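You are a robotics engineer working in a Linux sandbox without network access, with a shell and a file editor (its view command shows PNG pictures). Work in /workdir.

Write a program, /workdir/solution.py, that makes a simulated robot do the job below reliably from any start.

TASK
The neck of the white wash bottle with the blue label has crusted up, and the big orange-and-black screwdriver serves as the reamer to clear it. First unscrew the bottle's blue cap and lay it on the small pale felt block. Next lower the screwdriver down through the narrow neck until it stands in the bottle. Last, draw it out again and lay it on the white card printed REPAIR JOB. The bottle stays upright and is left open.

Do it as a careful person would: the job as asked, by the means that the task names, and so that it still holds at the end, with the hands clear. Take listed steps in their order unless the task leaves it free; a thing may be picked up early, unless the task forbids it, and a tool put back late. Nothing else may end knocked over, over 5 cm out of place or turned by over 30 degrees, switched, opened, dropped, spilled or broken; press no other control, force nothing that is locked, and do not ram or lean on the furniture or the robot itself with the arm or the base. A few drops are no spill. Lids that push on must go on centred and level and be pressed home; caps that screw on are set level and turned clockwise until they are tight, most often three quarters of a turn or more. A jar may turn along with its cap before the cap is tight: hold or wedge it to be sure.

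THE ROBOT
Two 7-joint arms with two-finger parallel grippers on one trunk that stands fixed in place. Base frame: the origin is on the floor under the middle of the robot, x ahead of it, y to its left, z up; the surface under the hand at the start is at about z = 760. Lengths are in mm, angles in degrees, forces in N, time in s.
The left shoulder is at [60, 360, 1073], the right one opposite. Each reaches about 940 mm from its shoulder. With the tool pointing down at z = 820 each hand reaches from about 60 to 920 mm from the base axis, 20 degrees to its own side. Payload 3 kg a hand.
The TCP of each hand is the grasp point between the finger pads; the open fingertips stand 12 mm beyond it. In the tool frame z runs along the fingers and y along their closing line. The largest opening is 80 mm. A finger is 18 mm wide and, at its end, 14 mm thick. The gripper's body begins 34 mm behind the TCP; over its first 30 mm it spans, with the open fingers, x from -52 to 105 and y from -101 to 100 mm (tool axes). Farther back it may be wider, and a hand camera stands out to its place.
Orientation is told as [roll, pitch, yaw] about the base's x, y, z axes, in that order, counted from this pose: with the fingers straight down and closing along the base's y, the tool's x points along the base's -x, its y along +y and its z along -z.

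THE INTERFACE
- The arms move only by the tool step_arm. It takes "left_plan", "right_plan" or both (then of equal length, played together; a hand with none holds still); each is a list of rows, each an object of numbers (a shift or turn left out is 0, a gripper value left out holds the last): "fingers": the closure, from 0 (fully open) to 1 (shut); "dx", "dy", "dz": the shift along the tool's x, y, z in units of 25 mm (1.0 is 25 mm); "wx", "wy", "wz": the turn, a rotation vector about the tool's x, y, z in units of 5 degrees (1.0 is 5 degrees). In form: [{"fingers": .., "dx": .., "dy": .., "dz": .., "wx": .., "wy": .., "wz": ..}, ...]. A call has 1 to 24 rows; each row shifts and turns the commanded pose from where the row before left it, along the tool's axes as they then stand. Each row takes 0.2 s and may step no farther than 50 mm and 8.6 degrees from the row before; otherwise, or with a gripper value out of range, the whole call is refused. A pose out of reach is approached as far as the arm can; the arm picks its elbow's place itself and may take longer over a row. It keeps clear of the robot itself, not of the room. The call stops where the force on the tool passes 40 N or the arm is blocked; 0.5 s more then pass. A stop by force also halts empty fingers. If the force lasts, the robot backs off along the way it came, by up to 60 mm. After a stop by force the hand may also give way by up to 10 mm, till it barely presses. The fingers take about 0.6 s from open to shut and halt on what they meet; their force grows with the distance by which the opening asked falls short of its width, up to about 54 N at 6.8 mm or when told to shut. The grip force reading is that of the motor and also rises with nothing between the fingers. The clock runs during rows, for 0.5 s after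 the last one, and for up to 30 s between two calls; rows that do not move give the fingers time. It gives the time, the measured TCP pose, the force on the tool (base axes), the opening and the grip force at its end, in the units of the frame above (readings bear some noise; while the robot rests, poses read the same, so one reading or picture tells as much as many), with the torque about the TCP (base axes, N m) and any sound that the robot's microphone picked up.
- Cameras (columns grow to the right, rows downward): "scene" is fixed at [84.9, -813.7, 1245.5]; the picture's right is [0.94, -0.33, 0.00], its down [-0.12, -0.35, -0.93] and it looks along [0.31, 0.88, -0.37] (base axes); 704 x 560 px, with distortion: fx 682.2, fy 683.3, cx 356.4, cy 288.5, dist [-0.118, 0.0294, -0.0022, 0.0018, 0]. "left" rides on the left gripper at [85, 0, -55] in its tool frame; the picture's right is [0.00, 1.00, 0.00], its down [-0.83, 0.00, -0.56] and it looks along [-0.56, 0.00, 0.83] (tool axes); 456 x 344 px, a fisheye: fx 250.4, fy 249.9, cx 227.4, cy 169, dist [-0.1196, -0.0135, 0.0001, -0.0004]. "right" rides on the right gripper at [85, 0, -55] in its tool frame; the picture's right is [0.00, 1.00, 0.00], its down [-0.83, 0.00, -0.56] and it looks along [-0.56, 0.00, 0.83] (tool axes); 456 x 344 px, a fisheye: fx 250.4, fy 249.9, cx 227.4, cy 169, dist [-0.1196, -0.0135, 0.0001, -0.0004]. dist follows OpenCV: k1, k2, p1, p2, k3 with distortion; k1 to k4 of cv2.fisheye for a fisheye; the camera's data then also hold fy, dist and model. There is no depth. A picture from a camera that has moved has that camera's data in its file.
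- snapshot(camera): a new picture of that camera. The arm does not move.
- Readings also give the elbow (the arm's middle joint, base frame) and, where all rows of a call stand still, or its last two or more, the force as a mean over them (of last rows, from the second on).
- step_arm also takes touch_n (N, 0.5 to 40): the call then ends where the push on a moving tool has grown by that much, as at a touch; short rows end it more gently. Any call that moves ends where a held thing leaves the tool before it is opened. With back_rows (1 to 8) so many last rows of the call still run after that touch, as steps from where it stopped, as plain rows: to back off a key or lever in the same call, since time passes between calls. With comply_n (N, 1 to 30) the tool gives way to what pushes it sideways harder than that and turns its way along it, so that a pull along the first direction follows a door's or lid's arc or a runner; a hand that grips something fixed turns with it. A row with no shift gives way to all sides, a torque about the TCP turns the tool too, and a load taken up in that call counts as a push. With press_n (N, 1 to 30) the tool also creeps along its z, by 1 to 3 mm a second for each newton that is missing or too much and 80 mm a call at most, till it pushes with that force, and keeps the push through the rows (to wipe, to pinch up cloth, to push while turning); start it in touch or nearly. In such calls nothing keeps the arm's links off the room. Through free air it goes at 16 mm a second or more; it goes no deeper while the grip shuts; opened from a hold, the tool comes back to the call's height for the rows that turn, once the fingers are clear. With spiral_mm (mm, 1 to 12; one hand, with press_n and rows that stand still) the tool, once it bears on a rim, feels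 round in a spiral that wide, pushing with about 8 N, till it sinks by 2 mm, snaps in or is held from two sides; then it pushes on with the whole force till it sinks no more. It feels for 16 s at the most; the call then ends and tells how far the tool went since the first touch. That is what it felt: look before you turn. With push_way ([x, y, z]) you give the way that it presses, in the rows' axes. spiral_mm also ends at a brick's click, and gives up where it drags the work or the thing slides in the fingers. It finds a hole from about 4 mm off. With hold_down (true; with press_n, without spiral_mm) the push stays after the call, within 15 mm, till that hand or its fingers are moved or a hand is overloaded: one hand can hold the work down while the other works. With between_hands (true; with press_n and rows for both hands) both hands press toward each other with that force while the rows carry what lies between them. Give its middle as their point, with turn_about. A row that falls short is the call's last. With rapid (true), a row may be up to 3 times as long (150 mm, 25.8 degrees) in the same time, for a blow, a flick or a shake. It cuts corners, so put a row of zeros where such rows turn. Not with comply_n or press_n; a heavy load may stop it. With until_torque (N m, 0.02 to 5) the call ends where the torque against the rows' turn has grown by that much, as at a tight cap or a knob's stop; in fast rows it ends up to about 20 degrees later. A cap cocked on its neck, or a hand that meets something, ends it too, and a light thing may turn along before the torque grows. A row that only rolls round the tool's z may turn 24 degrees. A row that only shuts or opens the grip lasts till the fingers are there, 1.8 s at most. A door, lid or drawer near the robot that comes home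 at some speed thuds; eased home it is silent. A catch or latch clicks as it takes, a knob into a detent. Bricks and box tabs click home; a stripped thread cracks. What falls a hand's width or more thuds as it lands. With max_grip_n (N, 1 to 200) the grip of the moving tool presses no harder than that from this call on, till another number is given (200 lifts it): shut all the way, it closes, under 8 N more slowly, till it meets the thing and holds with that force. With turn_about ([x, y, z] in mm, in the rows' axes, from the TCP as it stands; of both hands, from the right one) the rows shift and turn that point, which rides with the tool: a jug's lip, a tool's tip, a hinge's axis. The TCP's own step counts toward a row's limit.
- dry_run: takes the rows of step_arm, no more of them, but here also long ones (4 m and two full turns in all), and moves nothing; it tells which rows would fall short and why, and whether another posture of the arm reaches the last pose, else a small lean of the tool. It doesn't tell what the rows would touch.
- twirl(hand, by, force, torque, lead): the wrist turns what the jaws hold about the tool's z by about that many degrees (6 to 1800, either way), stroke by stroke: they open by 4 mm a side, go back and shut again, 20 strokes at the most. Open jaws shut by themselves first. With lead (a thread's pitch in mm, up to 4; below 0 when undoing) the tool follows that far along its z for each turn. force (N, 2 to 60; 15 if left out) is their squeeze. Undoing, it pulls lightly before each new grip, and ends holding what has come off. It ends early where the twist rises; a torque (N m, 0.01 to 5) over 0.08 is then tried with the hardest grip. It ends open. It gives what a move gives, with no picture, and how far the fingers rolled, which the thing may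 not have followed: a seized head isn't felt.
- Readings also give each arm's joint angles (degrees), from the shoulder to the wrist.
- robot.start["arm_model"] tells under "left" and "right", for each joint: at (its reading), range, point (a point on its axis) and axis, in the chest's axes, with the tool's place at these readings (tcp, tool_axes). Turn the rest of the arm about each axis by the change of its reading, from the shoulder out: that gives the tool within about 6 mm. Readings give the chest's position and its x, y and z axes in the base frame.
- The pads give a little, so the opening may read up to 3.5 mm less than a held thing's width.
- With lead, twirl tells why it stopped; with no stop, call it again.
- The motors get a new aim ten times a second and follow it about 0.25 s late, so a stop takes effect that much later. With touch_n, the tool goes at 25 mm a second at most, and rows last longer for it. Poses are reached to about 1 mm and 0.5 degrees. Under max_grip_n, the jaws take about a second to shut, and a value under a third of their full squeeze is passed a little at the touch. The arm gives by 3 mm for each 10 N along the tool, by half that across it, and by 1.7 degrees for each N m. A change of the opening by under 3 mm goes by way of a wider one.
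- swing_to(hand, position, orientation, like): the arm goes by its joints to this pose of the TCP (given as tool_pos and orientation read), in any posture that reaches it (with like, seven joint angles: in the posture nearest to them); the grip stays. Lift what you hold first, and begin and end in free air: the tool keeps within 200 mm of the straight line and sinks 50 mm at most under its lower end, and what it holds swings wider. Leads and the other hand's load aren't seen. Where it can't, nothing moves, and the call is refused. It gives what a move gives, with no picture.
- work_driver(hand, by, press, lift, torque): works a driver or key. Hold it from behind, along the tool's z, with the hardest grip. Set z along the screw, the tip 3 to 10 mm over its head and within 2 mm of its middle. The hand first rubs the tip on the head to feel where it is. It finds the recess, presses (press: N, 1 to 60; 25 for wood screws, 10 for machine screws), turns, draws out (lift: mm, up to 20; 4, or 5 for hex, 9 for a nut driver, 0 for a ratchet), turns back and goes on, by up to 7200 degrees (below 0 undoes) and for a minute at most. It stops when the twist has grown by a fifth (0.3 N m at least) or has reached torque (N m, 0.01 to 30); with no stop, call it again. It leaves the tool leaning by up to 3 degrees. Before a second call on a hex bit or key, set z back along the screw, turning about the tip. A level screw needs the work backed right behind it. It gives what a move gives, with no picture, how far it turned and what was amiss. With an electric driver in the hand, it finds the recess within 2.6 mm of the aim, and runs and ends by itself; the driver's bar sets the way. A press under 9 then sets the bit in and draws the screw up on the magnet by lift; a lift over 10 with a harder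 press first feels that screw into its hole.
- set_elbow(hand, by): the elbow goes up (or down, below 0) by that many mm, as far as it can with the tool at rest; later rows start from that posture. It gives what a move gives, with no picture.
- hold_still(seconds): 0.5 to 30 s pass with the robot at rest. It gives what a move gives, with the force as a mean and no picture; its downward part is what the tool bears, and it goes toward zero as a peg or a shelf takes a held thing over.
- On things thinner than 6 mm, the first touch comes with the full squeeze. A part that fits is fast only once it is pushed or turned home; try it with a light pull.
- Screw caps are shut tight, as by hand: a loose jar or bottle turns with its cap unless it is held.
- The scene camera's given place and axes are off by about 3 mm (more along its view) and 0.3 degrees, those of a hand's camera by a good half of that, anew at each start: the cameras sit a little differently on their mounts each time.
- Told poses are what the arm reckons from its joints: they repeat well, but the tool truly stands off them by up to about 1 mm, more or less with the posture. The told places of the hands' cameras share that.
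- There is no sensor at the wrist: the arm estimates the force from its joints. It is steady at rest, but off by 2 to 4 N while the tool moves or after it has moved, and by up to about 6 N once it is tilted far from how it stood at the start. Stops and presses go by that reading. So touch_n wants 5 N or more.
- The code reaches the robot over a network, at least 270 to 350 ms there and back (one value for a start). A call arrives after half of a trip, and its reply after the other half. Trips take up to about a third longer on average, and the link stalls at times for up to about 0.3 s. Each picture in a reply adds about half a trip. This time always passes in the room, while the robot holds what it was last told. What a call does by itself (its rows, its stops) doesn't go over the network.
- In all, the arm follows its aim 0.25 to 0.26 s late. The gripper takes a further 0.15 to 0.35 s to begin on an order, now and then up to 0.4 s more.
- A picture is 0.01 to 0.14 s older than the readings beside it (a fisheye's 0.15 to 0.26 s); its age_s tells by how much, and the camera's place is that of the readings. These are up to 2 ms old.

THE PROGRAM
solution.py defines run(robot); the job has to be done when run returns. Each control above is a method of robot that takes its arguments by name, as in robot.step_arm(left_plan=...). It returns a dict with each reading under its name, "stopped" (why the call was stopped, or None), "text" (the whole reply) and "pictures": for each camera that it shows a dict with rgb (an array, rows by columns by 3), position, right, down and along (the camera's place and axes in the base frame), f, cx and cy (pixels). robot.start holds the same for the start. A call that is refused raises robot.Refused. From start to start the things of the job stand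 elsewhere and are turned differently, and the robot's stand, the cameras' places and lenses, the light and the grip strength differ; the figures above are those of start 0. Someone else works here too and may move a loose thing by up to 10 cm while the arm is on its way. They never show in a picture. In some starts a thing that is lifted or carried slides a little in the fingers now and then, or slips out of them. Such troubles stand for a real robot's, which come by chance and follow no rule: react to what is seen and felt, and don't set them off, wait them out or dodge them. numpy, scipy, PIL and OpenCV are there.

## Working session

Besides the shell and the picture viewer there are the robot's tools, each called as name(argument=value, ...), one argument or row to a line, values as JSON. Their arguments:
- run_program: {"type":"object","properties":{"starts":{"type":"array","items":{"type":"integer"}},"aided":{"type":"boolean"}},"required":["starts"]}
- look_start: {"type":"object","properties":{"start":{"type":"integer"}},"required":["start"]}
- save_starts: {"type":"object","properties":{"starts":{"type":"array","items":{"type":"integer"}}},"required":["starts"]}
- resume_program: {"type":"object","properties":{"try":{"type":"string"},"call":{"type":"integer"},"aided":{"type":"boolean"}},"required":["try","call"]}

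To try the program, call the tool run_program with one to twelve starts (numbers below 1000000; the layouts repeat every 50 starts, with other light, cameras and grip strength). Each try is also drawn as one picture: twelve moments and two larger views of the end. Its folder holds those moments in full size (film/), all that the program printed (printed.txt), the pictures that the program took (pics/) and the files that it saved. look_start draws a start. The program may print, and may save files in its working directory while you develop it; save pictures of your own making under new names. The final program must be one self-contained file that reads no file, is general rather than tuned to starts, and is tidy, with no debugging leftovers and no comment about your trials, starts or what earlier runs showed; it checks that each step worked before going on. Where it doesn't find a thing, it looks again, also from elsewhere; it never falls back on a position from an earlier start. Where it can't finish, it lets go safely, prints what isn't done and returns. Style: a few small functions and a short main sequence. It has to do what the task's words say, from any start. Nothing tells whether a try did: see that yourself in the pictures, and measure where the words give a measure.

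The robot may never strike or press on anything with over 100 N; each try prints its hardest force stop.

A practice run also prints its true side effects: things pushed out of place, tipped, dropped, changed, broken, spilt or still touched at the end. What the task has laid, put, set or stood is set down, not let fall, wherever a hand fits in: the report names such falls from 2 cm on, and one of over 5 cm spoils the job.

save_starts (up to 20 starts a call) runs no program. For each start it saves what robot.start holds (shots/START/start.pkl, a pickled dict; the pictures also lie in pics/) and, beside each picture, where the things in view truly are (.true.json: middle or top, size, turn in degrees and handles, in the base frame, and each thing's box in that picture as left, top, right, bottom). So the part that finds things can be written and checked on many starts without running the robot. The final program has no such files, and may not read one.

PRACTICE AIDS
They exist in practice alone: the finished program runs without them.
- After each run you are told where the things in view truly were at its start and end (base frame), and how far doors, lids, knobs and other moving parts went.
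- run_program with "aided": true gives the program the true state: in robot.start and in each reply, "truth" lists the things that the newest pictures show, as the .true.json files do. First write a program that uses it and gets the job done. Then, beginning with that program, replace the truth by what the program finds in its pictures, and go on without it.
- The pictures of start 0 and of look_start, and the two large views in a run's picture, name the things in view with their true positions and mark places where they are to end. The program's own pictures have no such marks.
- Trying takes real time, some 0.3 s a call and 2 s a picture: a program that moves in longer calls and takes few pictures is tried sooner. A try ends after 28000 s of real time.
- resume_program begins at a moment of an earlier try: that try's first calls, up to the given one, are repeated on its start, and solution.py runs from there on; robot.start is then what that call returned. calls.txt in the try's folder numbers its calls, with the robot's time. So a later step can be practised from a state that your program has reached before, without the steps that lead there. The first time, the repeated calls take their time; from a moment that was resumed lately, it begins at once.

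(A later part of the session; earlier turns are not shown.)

```bash
cd /workdir && cat solution.py | sed -n 420,880p
```

```text
                                                    error[..., None] - rows @ wish)
            step = np.degrees(step[..., 0] / np.maximum(1, abs(step).max(1) / 0.4))
            postures = np.clip(postures + step, self.low, self.high)
        return postures, length(error) < 0.005

    def leeway(self, postures):
        return np.minimum(postures - self.low, self.high - postures).min(-1)

    def links(self, postures):
        """The tool's poses, and balls that cover the arm from the upper arm to the wrist."""
        tools, points, axes = self.forward(postures)
        shoulder, elbow, wrist = points[:, 1], points[:, 3], points[:, 5]
        fore = axes[:, 4] * np.sign(np.sum(axes[:, 4] * (wrist - elbow), 1))[:, None]
        balls = [(0.3 * shoulder + 0.7 * points[:, 2], 65),
                 (elbow - 50 * axes[:, 3], 62), (elbow + 50 * axes[:, 3], 62),
                 ((wrist + place(tools) - 207 * axis(tools)) / 2, 54)]
        balls += [(wrist - back * fore + out * axes[:, 5], radius) for back, out, radius in FOREARM]
        return tools, np.stack([np.c_[p, np.full(len(p), r)] for p, r in balls], 1)


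# ---------------------------------------------------------------- planning

class Mishap(Exception):
    """A step did not go as planned; it may be tried again."""


class Blocked(Mishap):
    """No clear way was found for an arm."""


class Load(namedtuple("Load", "name hold")):
    """A thing between the fingers; hold is its pose in the tool's frame."""

    @property
    def width(self):
        return 2 * np.interp(inverse(self.hold)[2, 3], *np.array(OUTLINES[self.name]).T)

    @property
    def by_handle(self):
        return self.width > 20


Plan = namedtuple("Plan", "cost planner choice route postures")
TALLEST = 925.0  # swings pass above everything that may stand on the bench
SPAN = 56  # how far the fingers open round the cap and the screwdriver
HAND_BALLS = box_balls(HAND)


def routes_to(contacts, entry, hover, leave):
    """A route is four tool poses joined by straight lines: entry, hover, contact and exit."""
    offsets = np.stack(np.broadcast_arrays(entry, hover, 0 * place(contacts), leave), -2)
    return pose(offsets) @ contacts[..., None, :, :]


def waypoints(routes):
    """The routes' poses, with two more on each line between them."""
    thirds = np.arange(3)[:, None] / 3 * np.diff(place(routes), axis=-2)[..., None, :]
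    steps = (pose(thirds) @ routes[..., :-1, None, :, :]).reshape(routes.shape[:-3] + (-1, 4, 4))
    return np.concatenate([steps, routes[..., -1:, :, :]], -3)


def subdivide(postures, step):
    """The postures after the first one, with more between them to keep the steps short."""
    return np.vstack([np.linspace(a, b, int(abs(b - a).max() / step) + 2)[1:]
                      for a, b in zip(postures, postures[1:])])


def crowding(gap):
    """The cost of having little room."""
    return np.where(gap < 3, np.inf, 0.05 * np.maximum(14 - gap, 0) ** 2)


class Planner:
    """Finds moves for one arm that keep clear of the things and of the other arm.

    The fingers and the load may come close to the thing named by onto. The other arm is taken
    to be in the postures beside, or else at its berth.
    """

    def __init__(self, arm, opening, load=None, onto=None, beside=None, floor=BENCH):
        self.arm, self.chain, self.load, self.onto, self.floor = arm, arm.chain, load, onto, floor
        self.fingers, other = box_balls(fingers(opening)), arm.other
        tools, links = other.chain.links(np.atleast_2d(other.berth if beside is None else beside))
        self.solids = {name: (BOXES.get(name) or OUTLINES[name], at)
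                       for name, at in arm.cell.things.items() if name != "card"}
        self.solids.pop(load and load.name, None)
        if other.load:
            self.solids[other.load.name] = (OUTLINES[other.load.name], tools[0] @ other.load.hold)
        boxes = [(*ball[:3], 0, 0, 0, ball[3] + 10) for ball in np.vstack(links)]
        self.solids["arm"] = (boxes, pose())
        self.solids.update(enumerate((HAND + fingers(80), tool) for tool in tools))

    def gap(self, points, radii=0, dip=0, ignoring=()):
        """How far each row of balls stays from everything, with the floor lowered by dip."""
        gaps = [distance(*solid, points)
                for name, solid in self.solids.items() if name not in ignoring]
        return (np.min(gaps + [points[..., 2] - self.floor + dip], 0) - radii).min(-1)

    def hand_gap(self, tools):
        """The room round the hand and its load at each pose; none if a finger grazes the bench."""
        parts = [(HAND_BALLS, 0), (self.fingers, 11, [self.onto])]
        parts += [(round_balls(*self.load), 25, [self.onto])] if self.load else []
        gaps = [self.gap(carry(tools, balls[:, :3]), balls[:, 3], *rest) for balls, *rest in parts]
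        lowest = carry(tools, self.fingers[:, :3])[..., 2].min(-1)
        return np.where(lowest < BENCH + 4.5, -99, np.min(gaps, 0))

    def link_gap(self, postures, dip=0):
        links = self.chain.links(postures)[1]
        return self.gap(links[..., :3], links[..., 3] + 6, dip)

    def swing_gap(self, postures):
        tools = self.chain.forward(postures)[0]
        off_shoulder = length((place(tools) - self.chain.points[1])[:, :2]) - 190
        return np.min([self.hand_gap(tools), self.link_gap(postures, 50), off_shoulder], 0)

    def plans(self, routes, costs):
        """Yield plans for those of the routes that the arm can take, the better ones first."""
        reach = length(place(routes[:, 2]) - 207 * axis(routes[:, 2]) - self.chain.points[1])
        rough = costs + np.where(reach > 810, np.inf, np.maximum(reach - 700, 0) / 30)
        for part in np.array_split(np.flatnonzero(np.isfinite(rough)), len(rough) // 500 + 1):
            rough[part] += crowding(self.hand_gap(routes[part, 2]))
        order = np.argsort(rough)[:min(np.isfinite(rough).sum(), 240)]
        for first in range(0, len(order), 24):
            batch = order[first:first + 24]
            stops = waypoints(routes[batch])
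            postures, strain = self.follow(stops)
            totals = costs[batch] + crowding(self.hand_gap(stops).min(1)) + strain
            for i in np.argsort(totals)[:np.isfinite(totals).sum()]:
                yield Plan(totals[i], self, batch[i], routes[batch[i]], postures[i, ::3])

    def follow(self, stops, tries=14):
        """The easiest postures along each row of waypoints, and how hard they are."""
        seeds = RNG.uniform((-90, -30, -70, 60, -150, 20, -170), (90, 60, 70, 160, 150, 150, 80),
                            (len(stops), tries, 7))
        seeds[:, 0], seeds[:, 1] = self.arm.posture, self.arm.rest
        stops = np.repeat(stops, tries, 0)
        posture, _ = self.chain.solve(seeds.reshape(-1, 7), stops[:, 6], 25, relax=0.4)
        posture, _ = self.chain.solve(posture, stops[:, 0])
        postures, fine = [], True
        for goals in stops.swapaxes(0, 1):
            posture, reached = self.chain.solve(posture, goals, 3)
            postures, fine = postures + [posture], fine & reached
        for entry in self.arm.dead_ends:
            fine = fine & (abs(postures[0] - entry).max(1) > 15)
        postures = np.stack(postures, 1)
        gaps = self.link_gap(postures.reshape(-1, 7)).reshape(len(stops), -1).min(1)
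        strain = (crowding(gaps) + np.maximum(60 - gaps, 0) / 40
                  + crowding(self.chain.leeway(postures).min(1))
                  + length(postures[:, 0] - self.arm.posture) / 150
                  + length((postures[:, 6] - self.arm.rest) * (1, 1, 1, 0, 0.5, 0, 0)) / 100
                  + abs(np.diff(postures, axis=1)).max((1, 2)) / 15)
        strain = np.where(fine, strain, np.inf).reshape(-1, tries)
        return postures[strain.argmin(1) + tries * np.arange(len(strain))], strain.min(1)

    def way(self, goal):
        """Postures to swing through, from the present one to the goal."""
        ends, rest = np.array([self.arm.posture, goal]), self.arm.rest
        tools, outward = self.chain.forward(ends)[0], np.sign(self.chain.points[1, 1])
        steps = (shift(z=120), shift(y=200 * outward), shift(y=100 * outward, z=100))
        aside = np.array([self.chain.solve(ends, step @ tools, 10)[0] for step in steps])
        ways = [[via for via in vias if via is not None] for vias in
                product([None, *aside[:, 0]], [None, rest], [None, *aside[:, 1]])]
        detours = (aside[0].mean(0) + rest) / 2 + RNG.normal(0, 35, (60, 7))
        ways += [[via] for via in np.clip(detours, self.chain.low + 10, self.chain.high - 10)]
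        ways = sorted(([ends[0], *way, goal] for way in ways),
                      key=lambda way: length(np.diff(way, axis=0)).sum())
        at_ends = self.swing_gap(ends) - 3
        for way in ways:
            postures = subdivide(way, 3)
            wanted = (at_ends + length(postures[:, None] - ends) / 2).min(1)
            if (self.swing_gap(postures) >= np.minimum(wanted, 25)).all():
                return subdivide(way, 70)
        raise Blocked(f"there is no clear way for the {self.arm.name} arm")

    def viewpoints(self, targets, far, tilts, bearing=0, ignoring=()):
        """Yield plans that give the camera, tilted from straight down, a view of the targets."""
        yaw, tilt, back = combinations(range(0, 360, 20), tilts, (far, 1.2 * far))
        cameras = pose(np.mean(targets, 0)) @ turn(z=yaw + bearing) @ turn(y=tilt) @ DOWN
        cameras = cameras @ shift(z=-back)
        share = np.linspace(0.1, 1, 30)[:, None, None]
        rays = share * place(cameras)[:, None, None] + (1 - share) * np.array(targets)
        hidden = self.gap(rays.reshape(len(rays), -1, 3), 0, 0, ignoring) < 4
        costs = 3 * np.sin(np.radians(yaw)) ** 2 + abs(abs(tilt) - abs(tilts[0])) / 10 + back / 50
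        tools = cameras @ inverse(SIGHT)
        costs += np.maximum(40 - self.hand_gap(tools), 0) / 8
        costs[hidden | (place(tools)[:, 2] < TALLEST + 40)] = np.inf
        return self.plans(routes_to(tools, 0, 0, 0), costs)


def cheapest(plans, what):
    plans = [plan for plan in plans if plan]
    if not plans:
        raise Blocked(f"there is no way to {what}")
    return min(plans, key=lambda plan: plan[0])


# ---------------------------------------------------------------- the robot

class Arm:
    """One arm: its readings, its checked moves, its load and its way back into free air."""

    def __init__(self, cell, name):
        self.cell, self.name, start = cell, name, cell.robot.start
        self.chain = Chain(start["arm_model"][name], np.array(start["chest position"]))
        self.rest = np.array([-15, -25, 0, 115, 0, 85, 0.0])
        self.load, self.way_out = None, []
        self.entry, self.dead_ends = self.rest, []  # entry postures: the last, and those to avoid
        self.offset = camera_offset(start["pictures"][name], self.pose)

    @property
    def other(self):
        return next(arm for arm in self.cell.arms if arm is not self)

    @property
    def pose(self):
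        rotation = Rotation.from_euler("xyz", self.read("orientation"), degrees=True).as_matrix()
        return pose(self.read("tool_pos"), rotation) @ DOWN

    @property
    def posture(self):
        return self.read("joint angles")

    @property
    def berth(self):
        """Where the arm waits while the other one works; a load is not carried about for that."""
        return self.posture if self.load else self.rest

    @property
    def opening(self):
        return float(self.read("gripper_width"))

    def read(self, what):
        return np.array(self.cell.reading[f"{self.name}_{what}"], float)

    def look(self):
        reply = self.cell.robot.snapshot(camera=self.name)
        picture = reply["pictures"][self.name]
        position = picture["position"] - self.offset * np.array(picture["right"])
        return View({**picture, "position": position}, self.cell.things.get("bath"))

    def command(self, rows, **options):
        for first in range(0, len(rows), 24):
            plan = {f"{self.name}_plan": rows[first:first + 24]}
            self.cell.reading = self.cell.robot.step_arm(**plan, **options)
            if self.cell.reading["stopped"]:
                break
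        return self.cell.reading["stopped"]

    def slide(self, goal, step=30, **options):
        """Move the tool in a straight line; with touch_n, tell whether it touched something."""
        change = inverse(self.pose) @ goal
        spin = rotation_vector(change)
        if length(place(change)) < 0.8 and length(spin) < 0.4:
            return False
        count = int(max(length(place(change)) / step, length(spin) / 6)) + 1
        rows = [np.r_[place(change) @ turn(*spin * k / count)[:3, :3] / 25, spin / 5] / count
                for k in range(count)]
        keys = ("dx", "dy", "dz", "wx", "wy", "wz")
        stopped = self.command([dict(zip(keys, map(float, row))) for row in rows], **options)
        miss = inverse(self.pose) @ goal
        self.check_load()
        if stopped and "force" in stopped and "touch_n" in options:
            return True
        if stopped or length(place(miss)) > 5 or length(rotation_vector(miss)) > 2.5:
            self.dead_ends.append(self.entry)
            raise Mishap(f"the {self.name} hand fell short: {stopped or 'out of reach'}")
        return False

    def swing(self, goal):
        """Go by the joints to a posture, high over the bench."""
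        if abs(goal - self.posture).max() < 5:
            return
        low, high = (Planner(self, self.opening, self.load, None, self.other.posture, floor)
                     for floor in (BENCH, TALLEST))
        if low.swing_gap([goal])[0] < 0:
            raise Blocked(f"something is in the {self.name} arm's way")
        for posture in high.way(goal):
            tool = self.chain.forward([posture])[0][0]
            angles = Rotation.from_matrix((tool @ DOWN)[:3, :3]).as_euler("xyz", degrees=True)
            try:
                self.cell.reading = self.cell.robot.swing_to(
                    hand=self.name, position=place(tool).tolist(), orientation=angles.tolist(),
                    like=posture.tolist())
            except self.cell.robot.Refused as refusal:
                self.dead_ends.append(goal)
                raise Blocked(f"the {self.name} arm cannot swing: {refusal}") from None
            self.check_load()
            if self.cell.reading["stopped"]:
                raise Mishap(f"the {self.name} arm stopped: {self.cell.reading['stopped']}")

    def swing_alone(self, goal):
        """Swing to the goal and send the other arm to its berth, in whichever order is clear."""
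        self.other.leave()
        there, away = (self, goal), (self.other, self.other.berth)
        for moves in ([away, there], [there, away], [(self, self.rest), away, there]):
            try:
                for arm, posture in moves:
                    arm.swing(posture)
                return
            except Blocked:
                continue
        raise Blocked("the arms cannot get past each other")

    def enter(self, plan, alone=True):
        """Go to the plan's entry pose."""
        self.leave()
        (self.swing_alone if alone else self.swing)(plan.postures[0])
        self.entry, self.way_out = plan.postures[0], [plan.route[0]]

    def leave(self):
        """Go back into free air the way the hand came; if that leaves it low, go straight up."""
        while self.way_out:
            self.slide(self.way_out.pop())
        self.slide(shift(z=max(TALLEST + 30 - place(self.pose)[2], 0)) @ self.pose)

    def open(self, opening):
        self.load = None
        if abs(self.opening - opening) > 3:
            self.command([{"fingers": max(1 - opening / 80, 0)}])

    def grip(self, width, force):
        """Close on a thing, and let go again if it does not feel as wide as it should."""
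        opening = self.opening
        self.command([{"fingers": 1}], max_grip_n=force)
        if not width - 5 < self.opening < width + 7:
            self.open(opening)
            raise Mishap(f"the {self.name} hand did not get its grip")

    def check_load(self):
        if self.load and self.opening < 0.8 * self.load.width - 3.6:
            name, self.load = self.load.name, None
            self.cell.fallen.add(name)
            raise Mishap(f"the {name} slipped out of the {self.name} hand")


SURVEY = [(-210, (260, 70, -100, -290)), (-250, (440, 340, 165, -15, -195, -385)),
          (-120, (430, 160, -130, -420)), (110, (300, 0, -300))]  # rows of spots round the bath
SUMMITS = {"bottle": 150, "block": 15}  # how high to look for things


class Cell:
    """The robot, where things were last seen, and the states of those that are still trusted."""

    def __init__(self, robot):
        self.robot, self.reading = robot, robot.start
        self.things, self.states, self.first_views = {"stand": pose()}, {}, {}
        self.fallen = set()  # things that slipped out of a hand and have not been set down since
        self.arms = [Arm(self, "left"), Arm(self, "right")]

    def carrier(self, name):
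        return next((arm for arm in self.arms if arm.load and arm.load.name == name), None)

    def doubt(self, *names):
        for name in names:
            self.states.pop(name, None)
            self.first_views.pop(name, None)

    def find(self, name, views, low, high):
        fit = recognise(name, views, low, high, self.things.get(name))
        if fit:
            self.things[name], self.states[name] = fit
            self.first_views.setdefault(name, views[-1])
        if fit and fit[1] == "standing":
            self.things["bottle"], self.states["bottle"] = shift(*place(fit[0])[:2], BENCH), "open"
        return fit

    def see(self, name, view):
        """Look for a thing near its last place. The lean of a standing one needs two views."""
        views = [self.first_views[name], view] if self.states.get(name) == "standing" else [view]
        spot = place(self.things[name])
        if not self.find(name, views, spot - 130, spot + 130):
            self.doubt(name)

    def confirm(self, name, view):
        self.see(name, view)
        if name not in self.states:
            raise Mishap(f"the {name} is not to be seen where it was")

    def view_of(self, spot, far, tilts):
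        """A picture of a spot from the hand that is better placed, an empty one if possible."""
        plans = [next(Planner(arm, 80, arm.load).viewpoints([spot], far, tilts), None)
                 for arm in self.arms]
        empty = [plan for plan in plans if plan and not plan.planner.load]
        plan = cheapest(empty or plans, "look at the bench")
        plan.planner.arm.enter(plan)
        return plan.planner.arm.look()

    def search(self, names, spots, region, far, tilts):
        """Look at spot after spot until all the named things are found in the region."""
        views = []
        for spot in spots:
            try:
                views.append(self.view_of(spot, far, tilts))
            except Blocked:
                continue
            names = [name for name in names if not self.find(name, views, *region)]
            if not names:
                return
        raise Mishap("cannot find the " + " or the ".join(names))

    def need(self, *names):
        """Search for those of the things that are neither trusted nor carried."""
        if "bath" not in self.states:
            spots = [(x, y, 880) for y in (200, 0, 400) for x in (590, 830, 700)]
            self.search(["bath"], spots, ((380, -250), (1050, 450)), 360, (-15, -30, -45))
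        names = [name for name in names if name not in self.states and not self.carrier(name)]
        if names:
            bath = place(self.things["bath"])
            spots = [place(self.things[name]) + (0, 0, SUMMITS.get(name, 0))
                     for name in names if name in self.things]
            spots += [bath + (x, y, 15) for x, ys in SURVEY for y in ys]
            self.search(names, spots, (bath - (330, 620, 0), bath + (240, 620, 0)), 320,
                        (-10, -25, 10, -40))


# ---------------------------------------------------------------- ways to take and to put things

Ways = namedtuple("Ways", "routes costs holds")  # a hold is the gripped thing's pose in the tool
CAP_FOOT = 145  # height over the bench of the cap on the bottle
TWIRL_HOLD = DOWN @ shift(z=-14.5)


def level(vectors):
    flat = vectors * (1, 1, 0)
    return flat / length(flat)[..., None]


def bottle_holds(cell):
    """Ways to steady the bottle from the side, with the hand's camera on top."""
    yaw, height, pitch = combinations(range(-120, 121, 10), (62, 54, 70), (2, 6))
    tools = pose(place(cell.things["bottle"])) @ shift(z=height) @ turn(z=yaw + 180)
    tools = tools @ turn(y=-90 - pitch) @ shift(z=-6)
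    back = -level(axis(tools))
    return Ways(routes_to(tools, 130 * back + 165 * UP, 55 * back, 55 * back),
                pitch / 3 + abs(height - 60) / 10, None)


def cap_twirls(cell):
    cap = pose(place(cell.things["bottle"]) + CAP_FOOT * UP) @ turn(z=np.arange(0, 360, 15))
    return Ways(routes_to(cap @ inverse(TWIRL_HOLD), 110 * UP, 60 * UP, 70 * UP),
                np.zeros(len(cap)), None)


def cap_grasps(cell):
    yaw, lean = combinations(range(0, 360, 15), (0, 12, -12))
    holds = turn(y=lean) @ TWIRL_HOLD @ shift(z=-abs(lean) / 8)
    tools = pose(place(cell.things["cap"])) @ turn(z=yaw) @ inverse(holds)
    return Ways(routes_to(tools, 185 * UP, 70 * UP, 185 * UP), abs(lean) / 6, holds)


def cap_puts(cell, load):
    yaw, lean, along = combinations(range(0, 360, 15), (0, 7, -7, 14, -14), (0, 8, -8))
    caps = cell.things["block"] @ shift(along, 0, 25 + 16 * np.sin(np.radians(abs(lean))))
    tools = caps @ turn(z=yaw) @ turn(y=lean) @ inverse(load.hold)
    return Ways(routes_to(tools, 170 * UP, 75 * UP, 90 * UP), abs(lean) / 4 + abs(along) / 4, None)


def driver_holds(along, pitch, depth=0):
    """Holds and their costs, by the gripped point on the axis and the angle from the tool's z."""
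    near_bottle = np.maximum(along + abs(pitch) - 70, 0) / 3
    costs = np.where(along < 0, abs(along + 50) / 12 + near_bottle, 6 + along / 30)
```

```bash
cd /workdir && cat solution.py | sed -n 880,1321p
```

```text
    costs = np.where(along < 0, abs(along + 50) / 12 + near_bottle, 6 + along / 30)
    near_end = np.maximum(abs(along) - 80, 0)
    costs = costs + near_end + abs(abs(pitch) - 75) / 20 + 2 * (pitch < 0) + depth / 3
    return shift(z=depth) @ turn(y=pitch) @ shift(z=-along), costs


def standing_grasps(cell):
    along, pitch, spin = combinations((-50, -62, -40), (-60, -75, -88), range(0, 360, 15))
    driver, (holds, costs) = cell.things["driver"], driver_holds(along, pitch)
    tools = facing(driver, (1e6, 0, 0)) @ turn(z=spin) @ inverse(holds)
    back = -level(axis(tools))
    routes = routes_to(tools, 110 * back + 70 * UP, 60 * back, -135 * axis(driver))
    return Ways(routes, costs, holds)


def lying_grasps(cell, grips):
    """Fingers that stand aside of the screwdriver, or askew, draw it to them as they close."""
    along, pitch, roll, aside, skew, depth = grips
    holds, costs = driver_holds(along, pitch, depth)
    driver, balls = facing(cell.things["driver"], 1e6 * UP), round_balls("driver", pose())
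    grip = driver @ shift(y=aside, z=along)
    drawn = pose(place(grip)) @ turn(z=skew) @ pose(-place(grip)) @ grip @ shift(z=-along)
    path = np.hstack([carry(at, balls[:, :3]) for at in ((driver + drawn) / 2, drawn)])
    gaps = Planner(cell.arms[0], SPAN).gap(path, np.tile(balls[:, 3], 2), 100, ["driver"])
    fine = ((gaps > 2) | (abs(aside) + abs(skew) <= 5)) & (abs(along) >= 15)
    tools = drawn @ turn(z=roll + 180 * (pitch < 0)) @ inverse(holds)
    costs = costs + abs(roll) / 8 + abs(aside) / 20 + abs(skew) / 5
    return Ways(routes_to(tools, 190 * UP, 80 * UP, 190 * UP), np.where(fine, costs, np.inf), holds)


def tight_grips(cell):
    """Grips for wide open fingers in a tight place: drawn by chance, then bettered step by step."""
    low, high = np.array([(-88, -121, -10, -30, -30, 2), (88, 121, 10, 30, 30, 8)])
    planner = Planner(cell.arms[0], 80)

    def costs(grips):
        ways = lying_grasps(cell, grips.T)
        return ways.costs - 2 * np.minimum(planner.hand_gap(ways.routes[:, 2]), 7)

    draws = RNG.uniform(low, high, (150, 120, 6))
    for spread in np.geomspace(0.1, 0.015, 10):
        best = np.take_along_axis(draws, np.argmin([*map(costs, draws)], 0)[None, :, None], 0)
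        draws = best + RNG.normal(0, spread, (12, 120, 6)) * (high - low) * (1, 0.4, 1, 1, 1, 1)
        draws = np.vstack([best, np.clip(draws, low, high)])
    return best[0].T


def grasps(cell, name):
    """Yield openings of the fingers, the usual one first, each with its ways to take a thing."""
    if name == "cap":
        yield SPAN, lambda: cap_grasps(cell)
    elif cell.states[name] == "standing":
        yield SPAN, lambda: standing_grasps(cell)
    else:
        plain = combinations((*range(-80, -19, 10), 15, 35, 55, 70, 82),
                             (*range(41, 122, 10), *range(-121, -40, 10)),
                             (0, 7, -7), (0, 5, -5), [0], (2, 6))
        yield SPAN, lambda: lying_grasps(cell, plain)
        tight = tight_grips(cell)
        yield 80, lambda: lying_grasps(cell, tight)


def driver_stands(cell, load):
    drivers = pose(place(cell.things["bottle"])) @ turn(z=np.arange(0, 360, 15)) @ STANDING
    tools = drivers @ inverse(load.hold)
    return Ways(routes_to(tools, 165 * UP, 122 * UP, -50 * level(axis(tools))),
                np.full(len(tools), 0 if load.by_handle else np.inf), None)


def driver_puts(cell, load):
    yaw, roll, along, aside = combinations(range(0, 360, 15), (0, 180), (18, 0), (0, 12, -12))
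    drivers = cell.things["card"] @ turn(z=yaw) @ shift(along, aside, 2) @ LYING @ turn(z=roll)
    across = abs(np.sin(np.radians(yaw)))
    return Ways(routes_to(drivers @ inverse(load.hold), 190 * UP, 80 * UP, 100 * UP),
                4 * across + (18 - along) * (0.1 + across) / 2 + abs(aside) / 6, None)


def bench_puts(cell, load):
    """Ways to lay a load on a free part of the bench, with room round it for the next grip."""
    x, y, yaw, roll = combinations(
        range(-280, -99, 20), range(-400, 401, 25), range(0, 360, 20), (0, 180))
    spots = cell.things["bath"] @ shift(x, y) @ turn(z=yaw)
    spots = spots @ (LYING if load.name == "driver" else pose()) @ turn(z=roll)
    balls, planner = round_balls(load.name, pose()), Planner(cell.arms[0], SPAN, load)
    points, thick = carry(spots, balls[:, :3]), balls[:, 3] > 14
    free = ((planner.gap(points, balls[:, 3], 100) > 6)
            & (distance(BOXES["card"], cell.things["card"], points).min(1) > 20)
            & (points[..., 0].min(1) > cell.things["bath"][0, 3] - DEPTH + 25))
    room = np.minimum(planner.gap(points[:, thick], 20, 100),
                      planner.gap(points[:, thick] + 80 * UP, 70, 100))
    costs = np.maximum(30 - room, 0) / 3 + length(place(spots) - place(cell.things[load.name])) / 80
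    best = np.argsort(np.where(free, costs, np.inf))[:min(free.sum(), 1000)]
    tools = spots[best] @ inverse(load.hold)
    return Ways(routes_to(tools, 190 * UP, 60 * UP, 100 * UP), costs[best], None)


PUTS = {"block": cap_puts, "bottle": driver_stands, "card": driver_puts, "bench": bench_puts}
SQUEEZES = {"bottle": 40, "cap": 40, "driver": 200}


def put_plans(arm, load, onto):
    return Planner(arm, SPAN, load, onto).plans(*PUTS[onto](arm.cell, load)[:2])


def plan_pick(cell, name, onto):
    """The best way for either hand to pick a thing up so that it can then put it in its place."""
    for opening, make_ways in grasps(cell, name):
        ways, options = make_ways(), []
        for arm in (arm for arm in cell.arms if not arm.load):
            tried = []
            for plan in Planner(arm, opening).plans(ways.routes, ways.costs):
                load = Load(name, ways.holds[plan.choice])
                if not any(np.allclose(load.hold, hold) for hold in tried):
                    tried.append(load.hold)
                    detour = onto == "bottle" and not load.by_handle
                    put = next(put_plans(arm, load, "bench" if detour else onto), None)
                    options.append(put and (plan.cost + put.cost, plan, load, opening, make_ways))
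                if len(tried) >= (2 if any(options) else 12):
                    break
        if any(options):
            break
    return cheapest(options, f"pick up the {name}")[1:]


def plan_twirl(arm, twirls, hold):
    """A plan to twirl the cap beside the hand that steadies the bottle, or None."""
    if Planner(arm, 40, beside=hold.postures[2]).hand_gap(twirls.routes[:, 2]).min() <= 3:
        return None
    planner = Planner(arm, SPAN, beside=hold.postures[::2])
    return next(planner.plans(twirls.routes, twirls.costs), None)


def plan_unscrewing(cell):
    """Plans for one hand to steady the bottle and for the other to twirl the cap."""
    holds, twirls, options = bottle_holds(cell), cap_twirls(cell), []
    for twirler in cell.arms:
        put = next(put_plans(twirler, Load("cap", TWIRL_HOLD), "block"), None)
        in_the_way = np.maximum(-holds.routes[:, 2, 1, 2] * np.sign(twirler.chain.points[1, 1]), 0)
        plans = Planner(twirler.other, 80).plans(holds.routes, holds.costs + 4 * in_the_way)
        for hold in islice(plans, 20):
            twirl = plan_twirl(twirler, twirls, hold)
            if twirl:
                options.append((hold.cost + twirl.cost + (put.cost if put else 99), hold, twirl))
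                break
    return cheapest(options, "unscrew the cap")[1:]


def plan_reaming(arm):
    """Plans to stand the screwdriver in the bottle, and for the other hand's camera to watch."""
    neck_and_handle = place(arm.cell.things["bottle"]) + np.outer((150, 350), UP)
    for plan in islice(put_plans(arm, arm.load, "bottle"), 10):
        bearing = np.degrees(np.arctan2(plan.route[2, 1, 1], plan.route[2, 0, 1]))
        views = Planner(arm.other, 80, beside=plan.postures[1]).viewpoints(
            neck_and_handle, 250, (-55, 55, -45, 45, -65, 65), bearing, ("bottle", "driver"))
        for view in islice(views, 5):
            around = Planner(arm, SPAN, arm.load, "bottle", view.postures[0])
            if min(around.hand_gap(plan.route).min(), around.link_gap(plan.postures).min()) > 12:
                return plan, view
    raise Blocked("there is no way to lower the screwdriver into the bottle")


def renewed(plan, ways):
    """The plan's route after a new look, if it is still much the same and still clear."""
    route = ways.routes[plan.choice]
    change = inverse(plan.route[2]) @ route[2]
    if length(place(change)) > 15 or length(rotation_vector(change)) > 12:
        raise Mishap("a thing has moved")
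    if plan.planner.hand_gap(waypoints(route)).min() < -0.5:
        raise Mishap("a thing is in the hand's way")
    return route


# ---------------------------------------------------------------- picking up and putting down

def approach(plan, name, make_ways):
    """Go down to the plan's hover pose, looking at the thing on the way; return the route.

    Close up, a load hides too much for a second look.
    """
    arm = plan.planner.arm
    arm.enter(plan)
    for _ in range(1 if arm.load else 2):
        arm.cell.confirm(name, arm.look())
        route = renewed(plan, make_ways())
        arm.slide(route[1])
    return route


def pick_up(cell, name, onto):
    """Grip and lift a thing that is to go onto another one; return the arm that holds it."""
    cell.need(name)
    plan, load, opening, make_ways = plan_pick(cell, name, onto)
    arm = plan.planner.arm
    arm.open(opening)
    route = approach(plan, name, make_ways)
    arm.way_out.append(route[1])
    cell.doubt(name)
    if arm.slide(route[2], 5, touch_n=10):
        raise Mishap(f"the {arm.name} hand met something on its way to the {name}")
    arm.grip(load.width, SQUEEZES[name])
    arm.load, arm.way_out = load, [route[3]]
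    arm.leave()
    return arm


def lower(arm, route):
    """Lower the load until it rests, then let go and draw back."""
    name = arm.load.name
    arm.way_out.append(route[1])
    touched = (arm.slide(shift(z=6) @ route[2], 5, touch_n=6)
               or arm.slide(shift(z=-13) @ route[2], 1.2, touch_n=5))
    if not touched or place(arm.pose)[2] > place(route[2])[2] + 14:
        raise Mishap(f"the {name} did not come to rest where it should")
    arm.cell.things[name] = arm.pose @ arm.load.hold
    arm.cell.fallen.discard(name)
    arm.open(SPAN)
    arm.way_out.pop()
    arm.slide(route[3])


def set_aside(arm):
    name = arm.load.name
    plan = cheapest(islice(put_plans(arm, arm.load, "bench"), 1), f"lay the {name} down")
    arm.enter(plan)
    arm.slide(plan.route[1])
    lower(arm, plan.route)
    arm.cell.see(name, arm.look())


def fetch(cell, name, onto):
    """A plan to put a thing in its place, once it is in a hand.

    If it cannot get there as it is held, it is laid on the bench and taken anew.
    """
    for _ in range(3):
        arm = cell.carrier(name) or pick_up(cell, name, onto)
        cell.need(onto)
        plan = next(put_plans(arm, arm.load, onto), None)
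        if plan:
            return plan
        set_aside(arm)
    raise Blocked(f"there is no way to bring the {name} to the {onto}")


def put(cell, name, onto):
    """Lay a thing in its place and return a picture of it there."""
    plan = fetch(cell, name, onto)
    arm = plan.planner.arm
    lower(arm, approach(plan, onto, lambda: PUTS[onto](cell, arm.load)))
    return arm.look()


def gauge_neck(cell, view):
    """Correct the bottle's place across a slanting view; along it, the last place is the surer."""
    last = cell.things["bottle"]
    cell.confirm("bottle", view)
    ray = level(place(last) - view.eye)
    depth = place(cell.things["bottle"] - last) @ ray
    if abs(depth) > 12:
        cell.doubt("bottle")
        raise Mishap("the bottle has moved")
    cell.things["bottle"] = pose(-depth * ray) @ cell.things["bottle"]


def gauge_skew(arm):
    """The held screwdriver's pose, turned sideways till it looks symmetric to the hand's camera."""
    view, along = arm.look(), inverse(arm.load.hold)[2, 3]
    aside, skew = combinations(np.linspace(-0.8, 0.8, 9), np.arange(-8, 8, 0.2))
    askew = arm.pose @ arm.load.hold @ shift(z=along) @ turn(x=skew) @ shift(z=-along)
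    seen = askew @ shift(y=aside)
    symmetry = np.multiply(*view.mirrored_edges(seen, FRONT_BAND)).mean(1)
    colours = agreement("driver", LOOKS["driver"]["standing"], seen, [view])
    return askew[np.argmax(symmetry + colours)]


def gauge_load(arm, side_view):
    """Measure how the screwdriver has slid and turned between the pads."""
    look = LOOKS["driver"]["lying"]._replace(spread=(6, 0, 4, 0, 7, 0))
    found, score = refine("driver", look, gauge_skew(arm), [side_view], arm.pose)
    if score < 0.3:
        back_off(arm.cell)
        set_aside(arm)
        raise Mishap("the screwdriver is not to be seen in the hand")
    arm.load = Load("driver", inverse(arm.pose) @ found)


def lies_on(cell, name, state, onto, within):
    """Whether a thing is seen near the middle of another one, and did not just fall there."""
    cell.need(name)
    offset = place(inverse(cell.things[onto]) @ cell.things[name])[:2]
    in_place = cell.states.get(name) == state and (abs(offset) < within).all()
    return in_place and name not in cell.fallen


# ---------------------------------------------------------------- the job

def steady_bottle(cell, hold, twirl):
    """Grip the bottle with one hand, and bring the other one over its cap."""
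    holder, twirler = hold.planner.arm, twirl.planner.arm
    holder.open(80)
    holder.enter(hold)
    cell.confirm("bottle", holder.look())
    holder.slide(renewed(hold, bottle_holds(cell))[1])
    twirler.open(SPAN)
    twirler.enter(twirl, alone=False)
    holder.way_out.append(holder.pose)
    for back in (55, 36, 18, 0):
        cell.confirm("bottle", twirler.look())
        route = renewed(hold, bottle_holds(cell))
        holder.slide(pose(back / 55 * (place(route[1]) - place(route[2]))) @ route[2], 12)
        holder.way_out[-1] = route[3]
    holder.grip(60, SQUEEZES["bottle"])
    twirler.slide(renewed(twirl, cap_twirls(cell))[1])
    cell.confirm("bottle", twirler.look())
    return holder, twirler


def unscrew_cap(cell):
    """Twirl the cap off and lift it, then let go of the bottle."""
    hold, twirl = plan_unscrewing(cell)
    holder, twirler = steady_bottle(cell, hold, twirl)
    route = renewed(twirl, cap_twirls(cell))
    twirler.slide(route[1])
    twirler.way_out.append(route[3])
    twirler.slide(route[2], 15)
    twirler.grip(32, SQUEEZES["cap"])
    cell.reading = cell.robot.twirl(hand=twirler.name, by=-900, force=SQUEEZES["cap"], lead=-3)
    twirler.way_out = [shift(z=70) @ twirler.pose]
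    cell.doubt("bottle")
    if "come off" not in cell.reading["text"]:
        raise Mishap("the cap has not come off")
    twirler.load, cell.things["cap"] = Load("cap", TWIRL_HOLD), twirler.pose @ TWIRL_HOLD
    twirler.leave()
    holder.open(65)  # the bottle settles between the fingers before they leave it
    holder.open(80)
    holder.leave()
    cell.see("bottle", twirler.look())


def open_bottle(cell):
    if not cell.carrier("cap"):
        unseen = [name for name in ("block", "driver", "card") if name not in cell.things]
        cell.need("bottle", *unseen)
        if cell.states["bottle"] == "shut":
            unscrew_cap(cell)
    lay_cap(cell)


def lay_cap(cell):
    if not lies_on(cell, "cap", "on block", "block", (24, 14)):
        cell.see("cap", put(cell, "cap", "block"))
        if not lies_on(cell, "cap", "on block", "block", (24, 14)):
            raise Mishap("the cap is not on the block")


def stand_driver(cell):
    """Line the screwdriver up with the neck, lower it till it stands, and let go of it."""
    arm = fetch(cell, "driver", "bottle").planner.arm
    plan, watch = plan_reaming(arm)
    arm.enter(plan)
    arm.other.enter(watch, alone=False)
    arm.slide(plan.route[1])
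    for _ in range(2):
        view = arm.other.look()
        gauge_neck(cell, view)
        gauge_load(arm, view)
        route = renewed(plan, driver_stands(cell, arm.load))
        arm.slide(route[1])
    cell.doubt("bottle")
    lower(arm, route)
    cell.reading = cell.robot.hold_still(seconds=1)
    cell.see("driver", arm.other.look())
    cell.need("driver")
    if cell.states["driver"] != "standing":
        raise Mishap("the screwdriver does not stand in the bottle")


def lay_driver(cell):
    if not lies_on(cell, "driver", "lying", "card", (45, 28)):
        view = put(cell, "driver", "card")
        cell.see("driver", view)
        cell.see("card", view)
        cell.need("card")
        if not lies_on(cell, "driver", "lying", "card", (45, 28)):
            raise Mishap("the screwdriver is not on the card")


def look_over(cell):
    """Take a last look at everything, and put right what is out of place."""
    cell.doubt("bottle", "cap", "driver", "card")
    cell.need("bottle", "cap", "driver", "card")
    lay_cap(cell)
    lay_driver(cell)


def back_off(cell):
    """Let go of whatever is gripped but not carried, and draw both hands into free air."""
    for arm in sorted(cell.arms, key=lambda arm: -place(arm.pose)[2]):
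        if not arm.load:
            arm.open(80 if arm.opening > 57 else SPAN)
        arm.leave()


def stand_down(cell):
    """Lay down what is still carried, and raise both hands clear of the bench."""
    back_off(cell)
    for arm in cell.arms:
        if arm.load:
            set_aside(arm)
    cell.arms[0].leave()
    cell.arms[0].swing_alone(cell.arms[0].rest)


def attempt(cell, what, step, tries=9):
    """Do a step. After a mishap back off and try again, after two with a new look at things."""
    for failures in range(tries):
        try:
            if failures % 4 == 0:
                for arm in cell.arms:
                    arm.dead_ends.clear()
            if failures:
                back_off(cell)
            if failures > 1:
                cell.doubt("bottle", "cap", "block", "driver", "card")
            step(cell)
            return True
        except (Mishap, cell.robot.Refused) as mishap:
            print(f"While trying to {what}: {mishap}.")
    return False


def run(robot):
    cell = Cell(robot)
    steps = [("unscrew the cap and lay it on the felt block", open_bottle),
             ("stand the screwdriver in the bottle", stand_driver),
             ("draw the screwdriver out and lay it on the card", lay_driver),
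             ("see that everything is still in its place", look_over)]
    while steps and attempt(cell, *steps[0]):
        steps.pop(0)
    if not attempt(cell, "draw back with empty hands", stand_down):
        steps.append(("draw back with empty hands", stand_down))
    print("Not done: " + "; ".join(what for what, _ in steps) if steps else "Done.")
```

```bash
cd /workdir && cp solution.py final_v3.py && rm -rf src_v3 && cp -r src src_v3 && cat dev/chk.py
```

```text
# per try: the picture with the screwdriver standing, the one after laying it down, and the closing look
import sys,glob,re,cv2,numpy as np
rows=[]
for d in sorted(sum([glob.glob(f'/workdir/runs/{r}*') for r in sys.argv[1:]],[])):
    calls=[l.split() for l in open(d+'/calls.txt')]; calls=[(int(c[0]),c[3]) for c in calls if len(c)>3 and c[0].isdigit()]
    snaps=[n for n,k in calls if k=='snapshot']; holds=[n for n,k in calls if k=='hold_still']
    files=dict(zip(snaps,[f for f in sorted(glob.glob(d+'/pics/*.png')) if '/000_' not in f]))
    pick=[min(n for n in snaps if n>holds[-1])] if holds else [snaps[-3]]
    pick+=snaps[-2:]
    ims=[]
    for n in pick:
        im=cv2.imread(files[n])[:300]; cv2.putText(im,f'{d.split("start")[-1]}:{n}',(3,18),0,.6,(0,255,255),2); ims.append(im)
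    rows.append(np.hstack(ims))
cv2.imwrite('/workdir/dev/o.png',np.vstack(rows))
```

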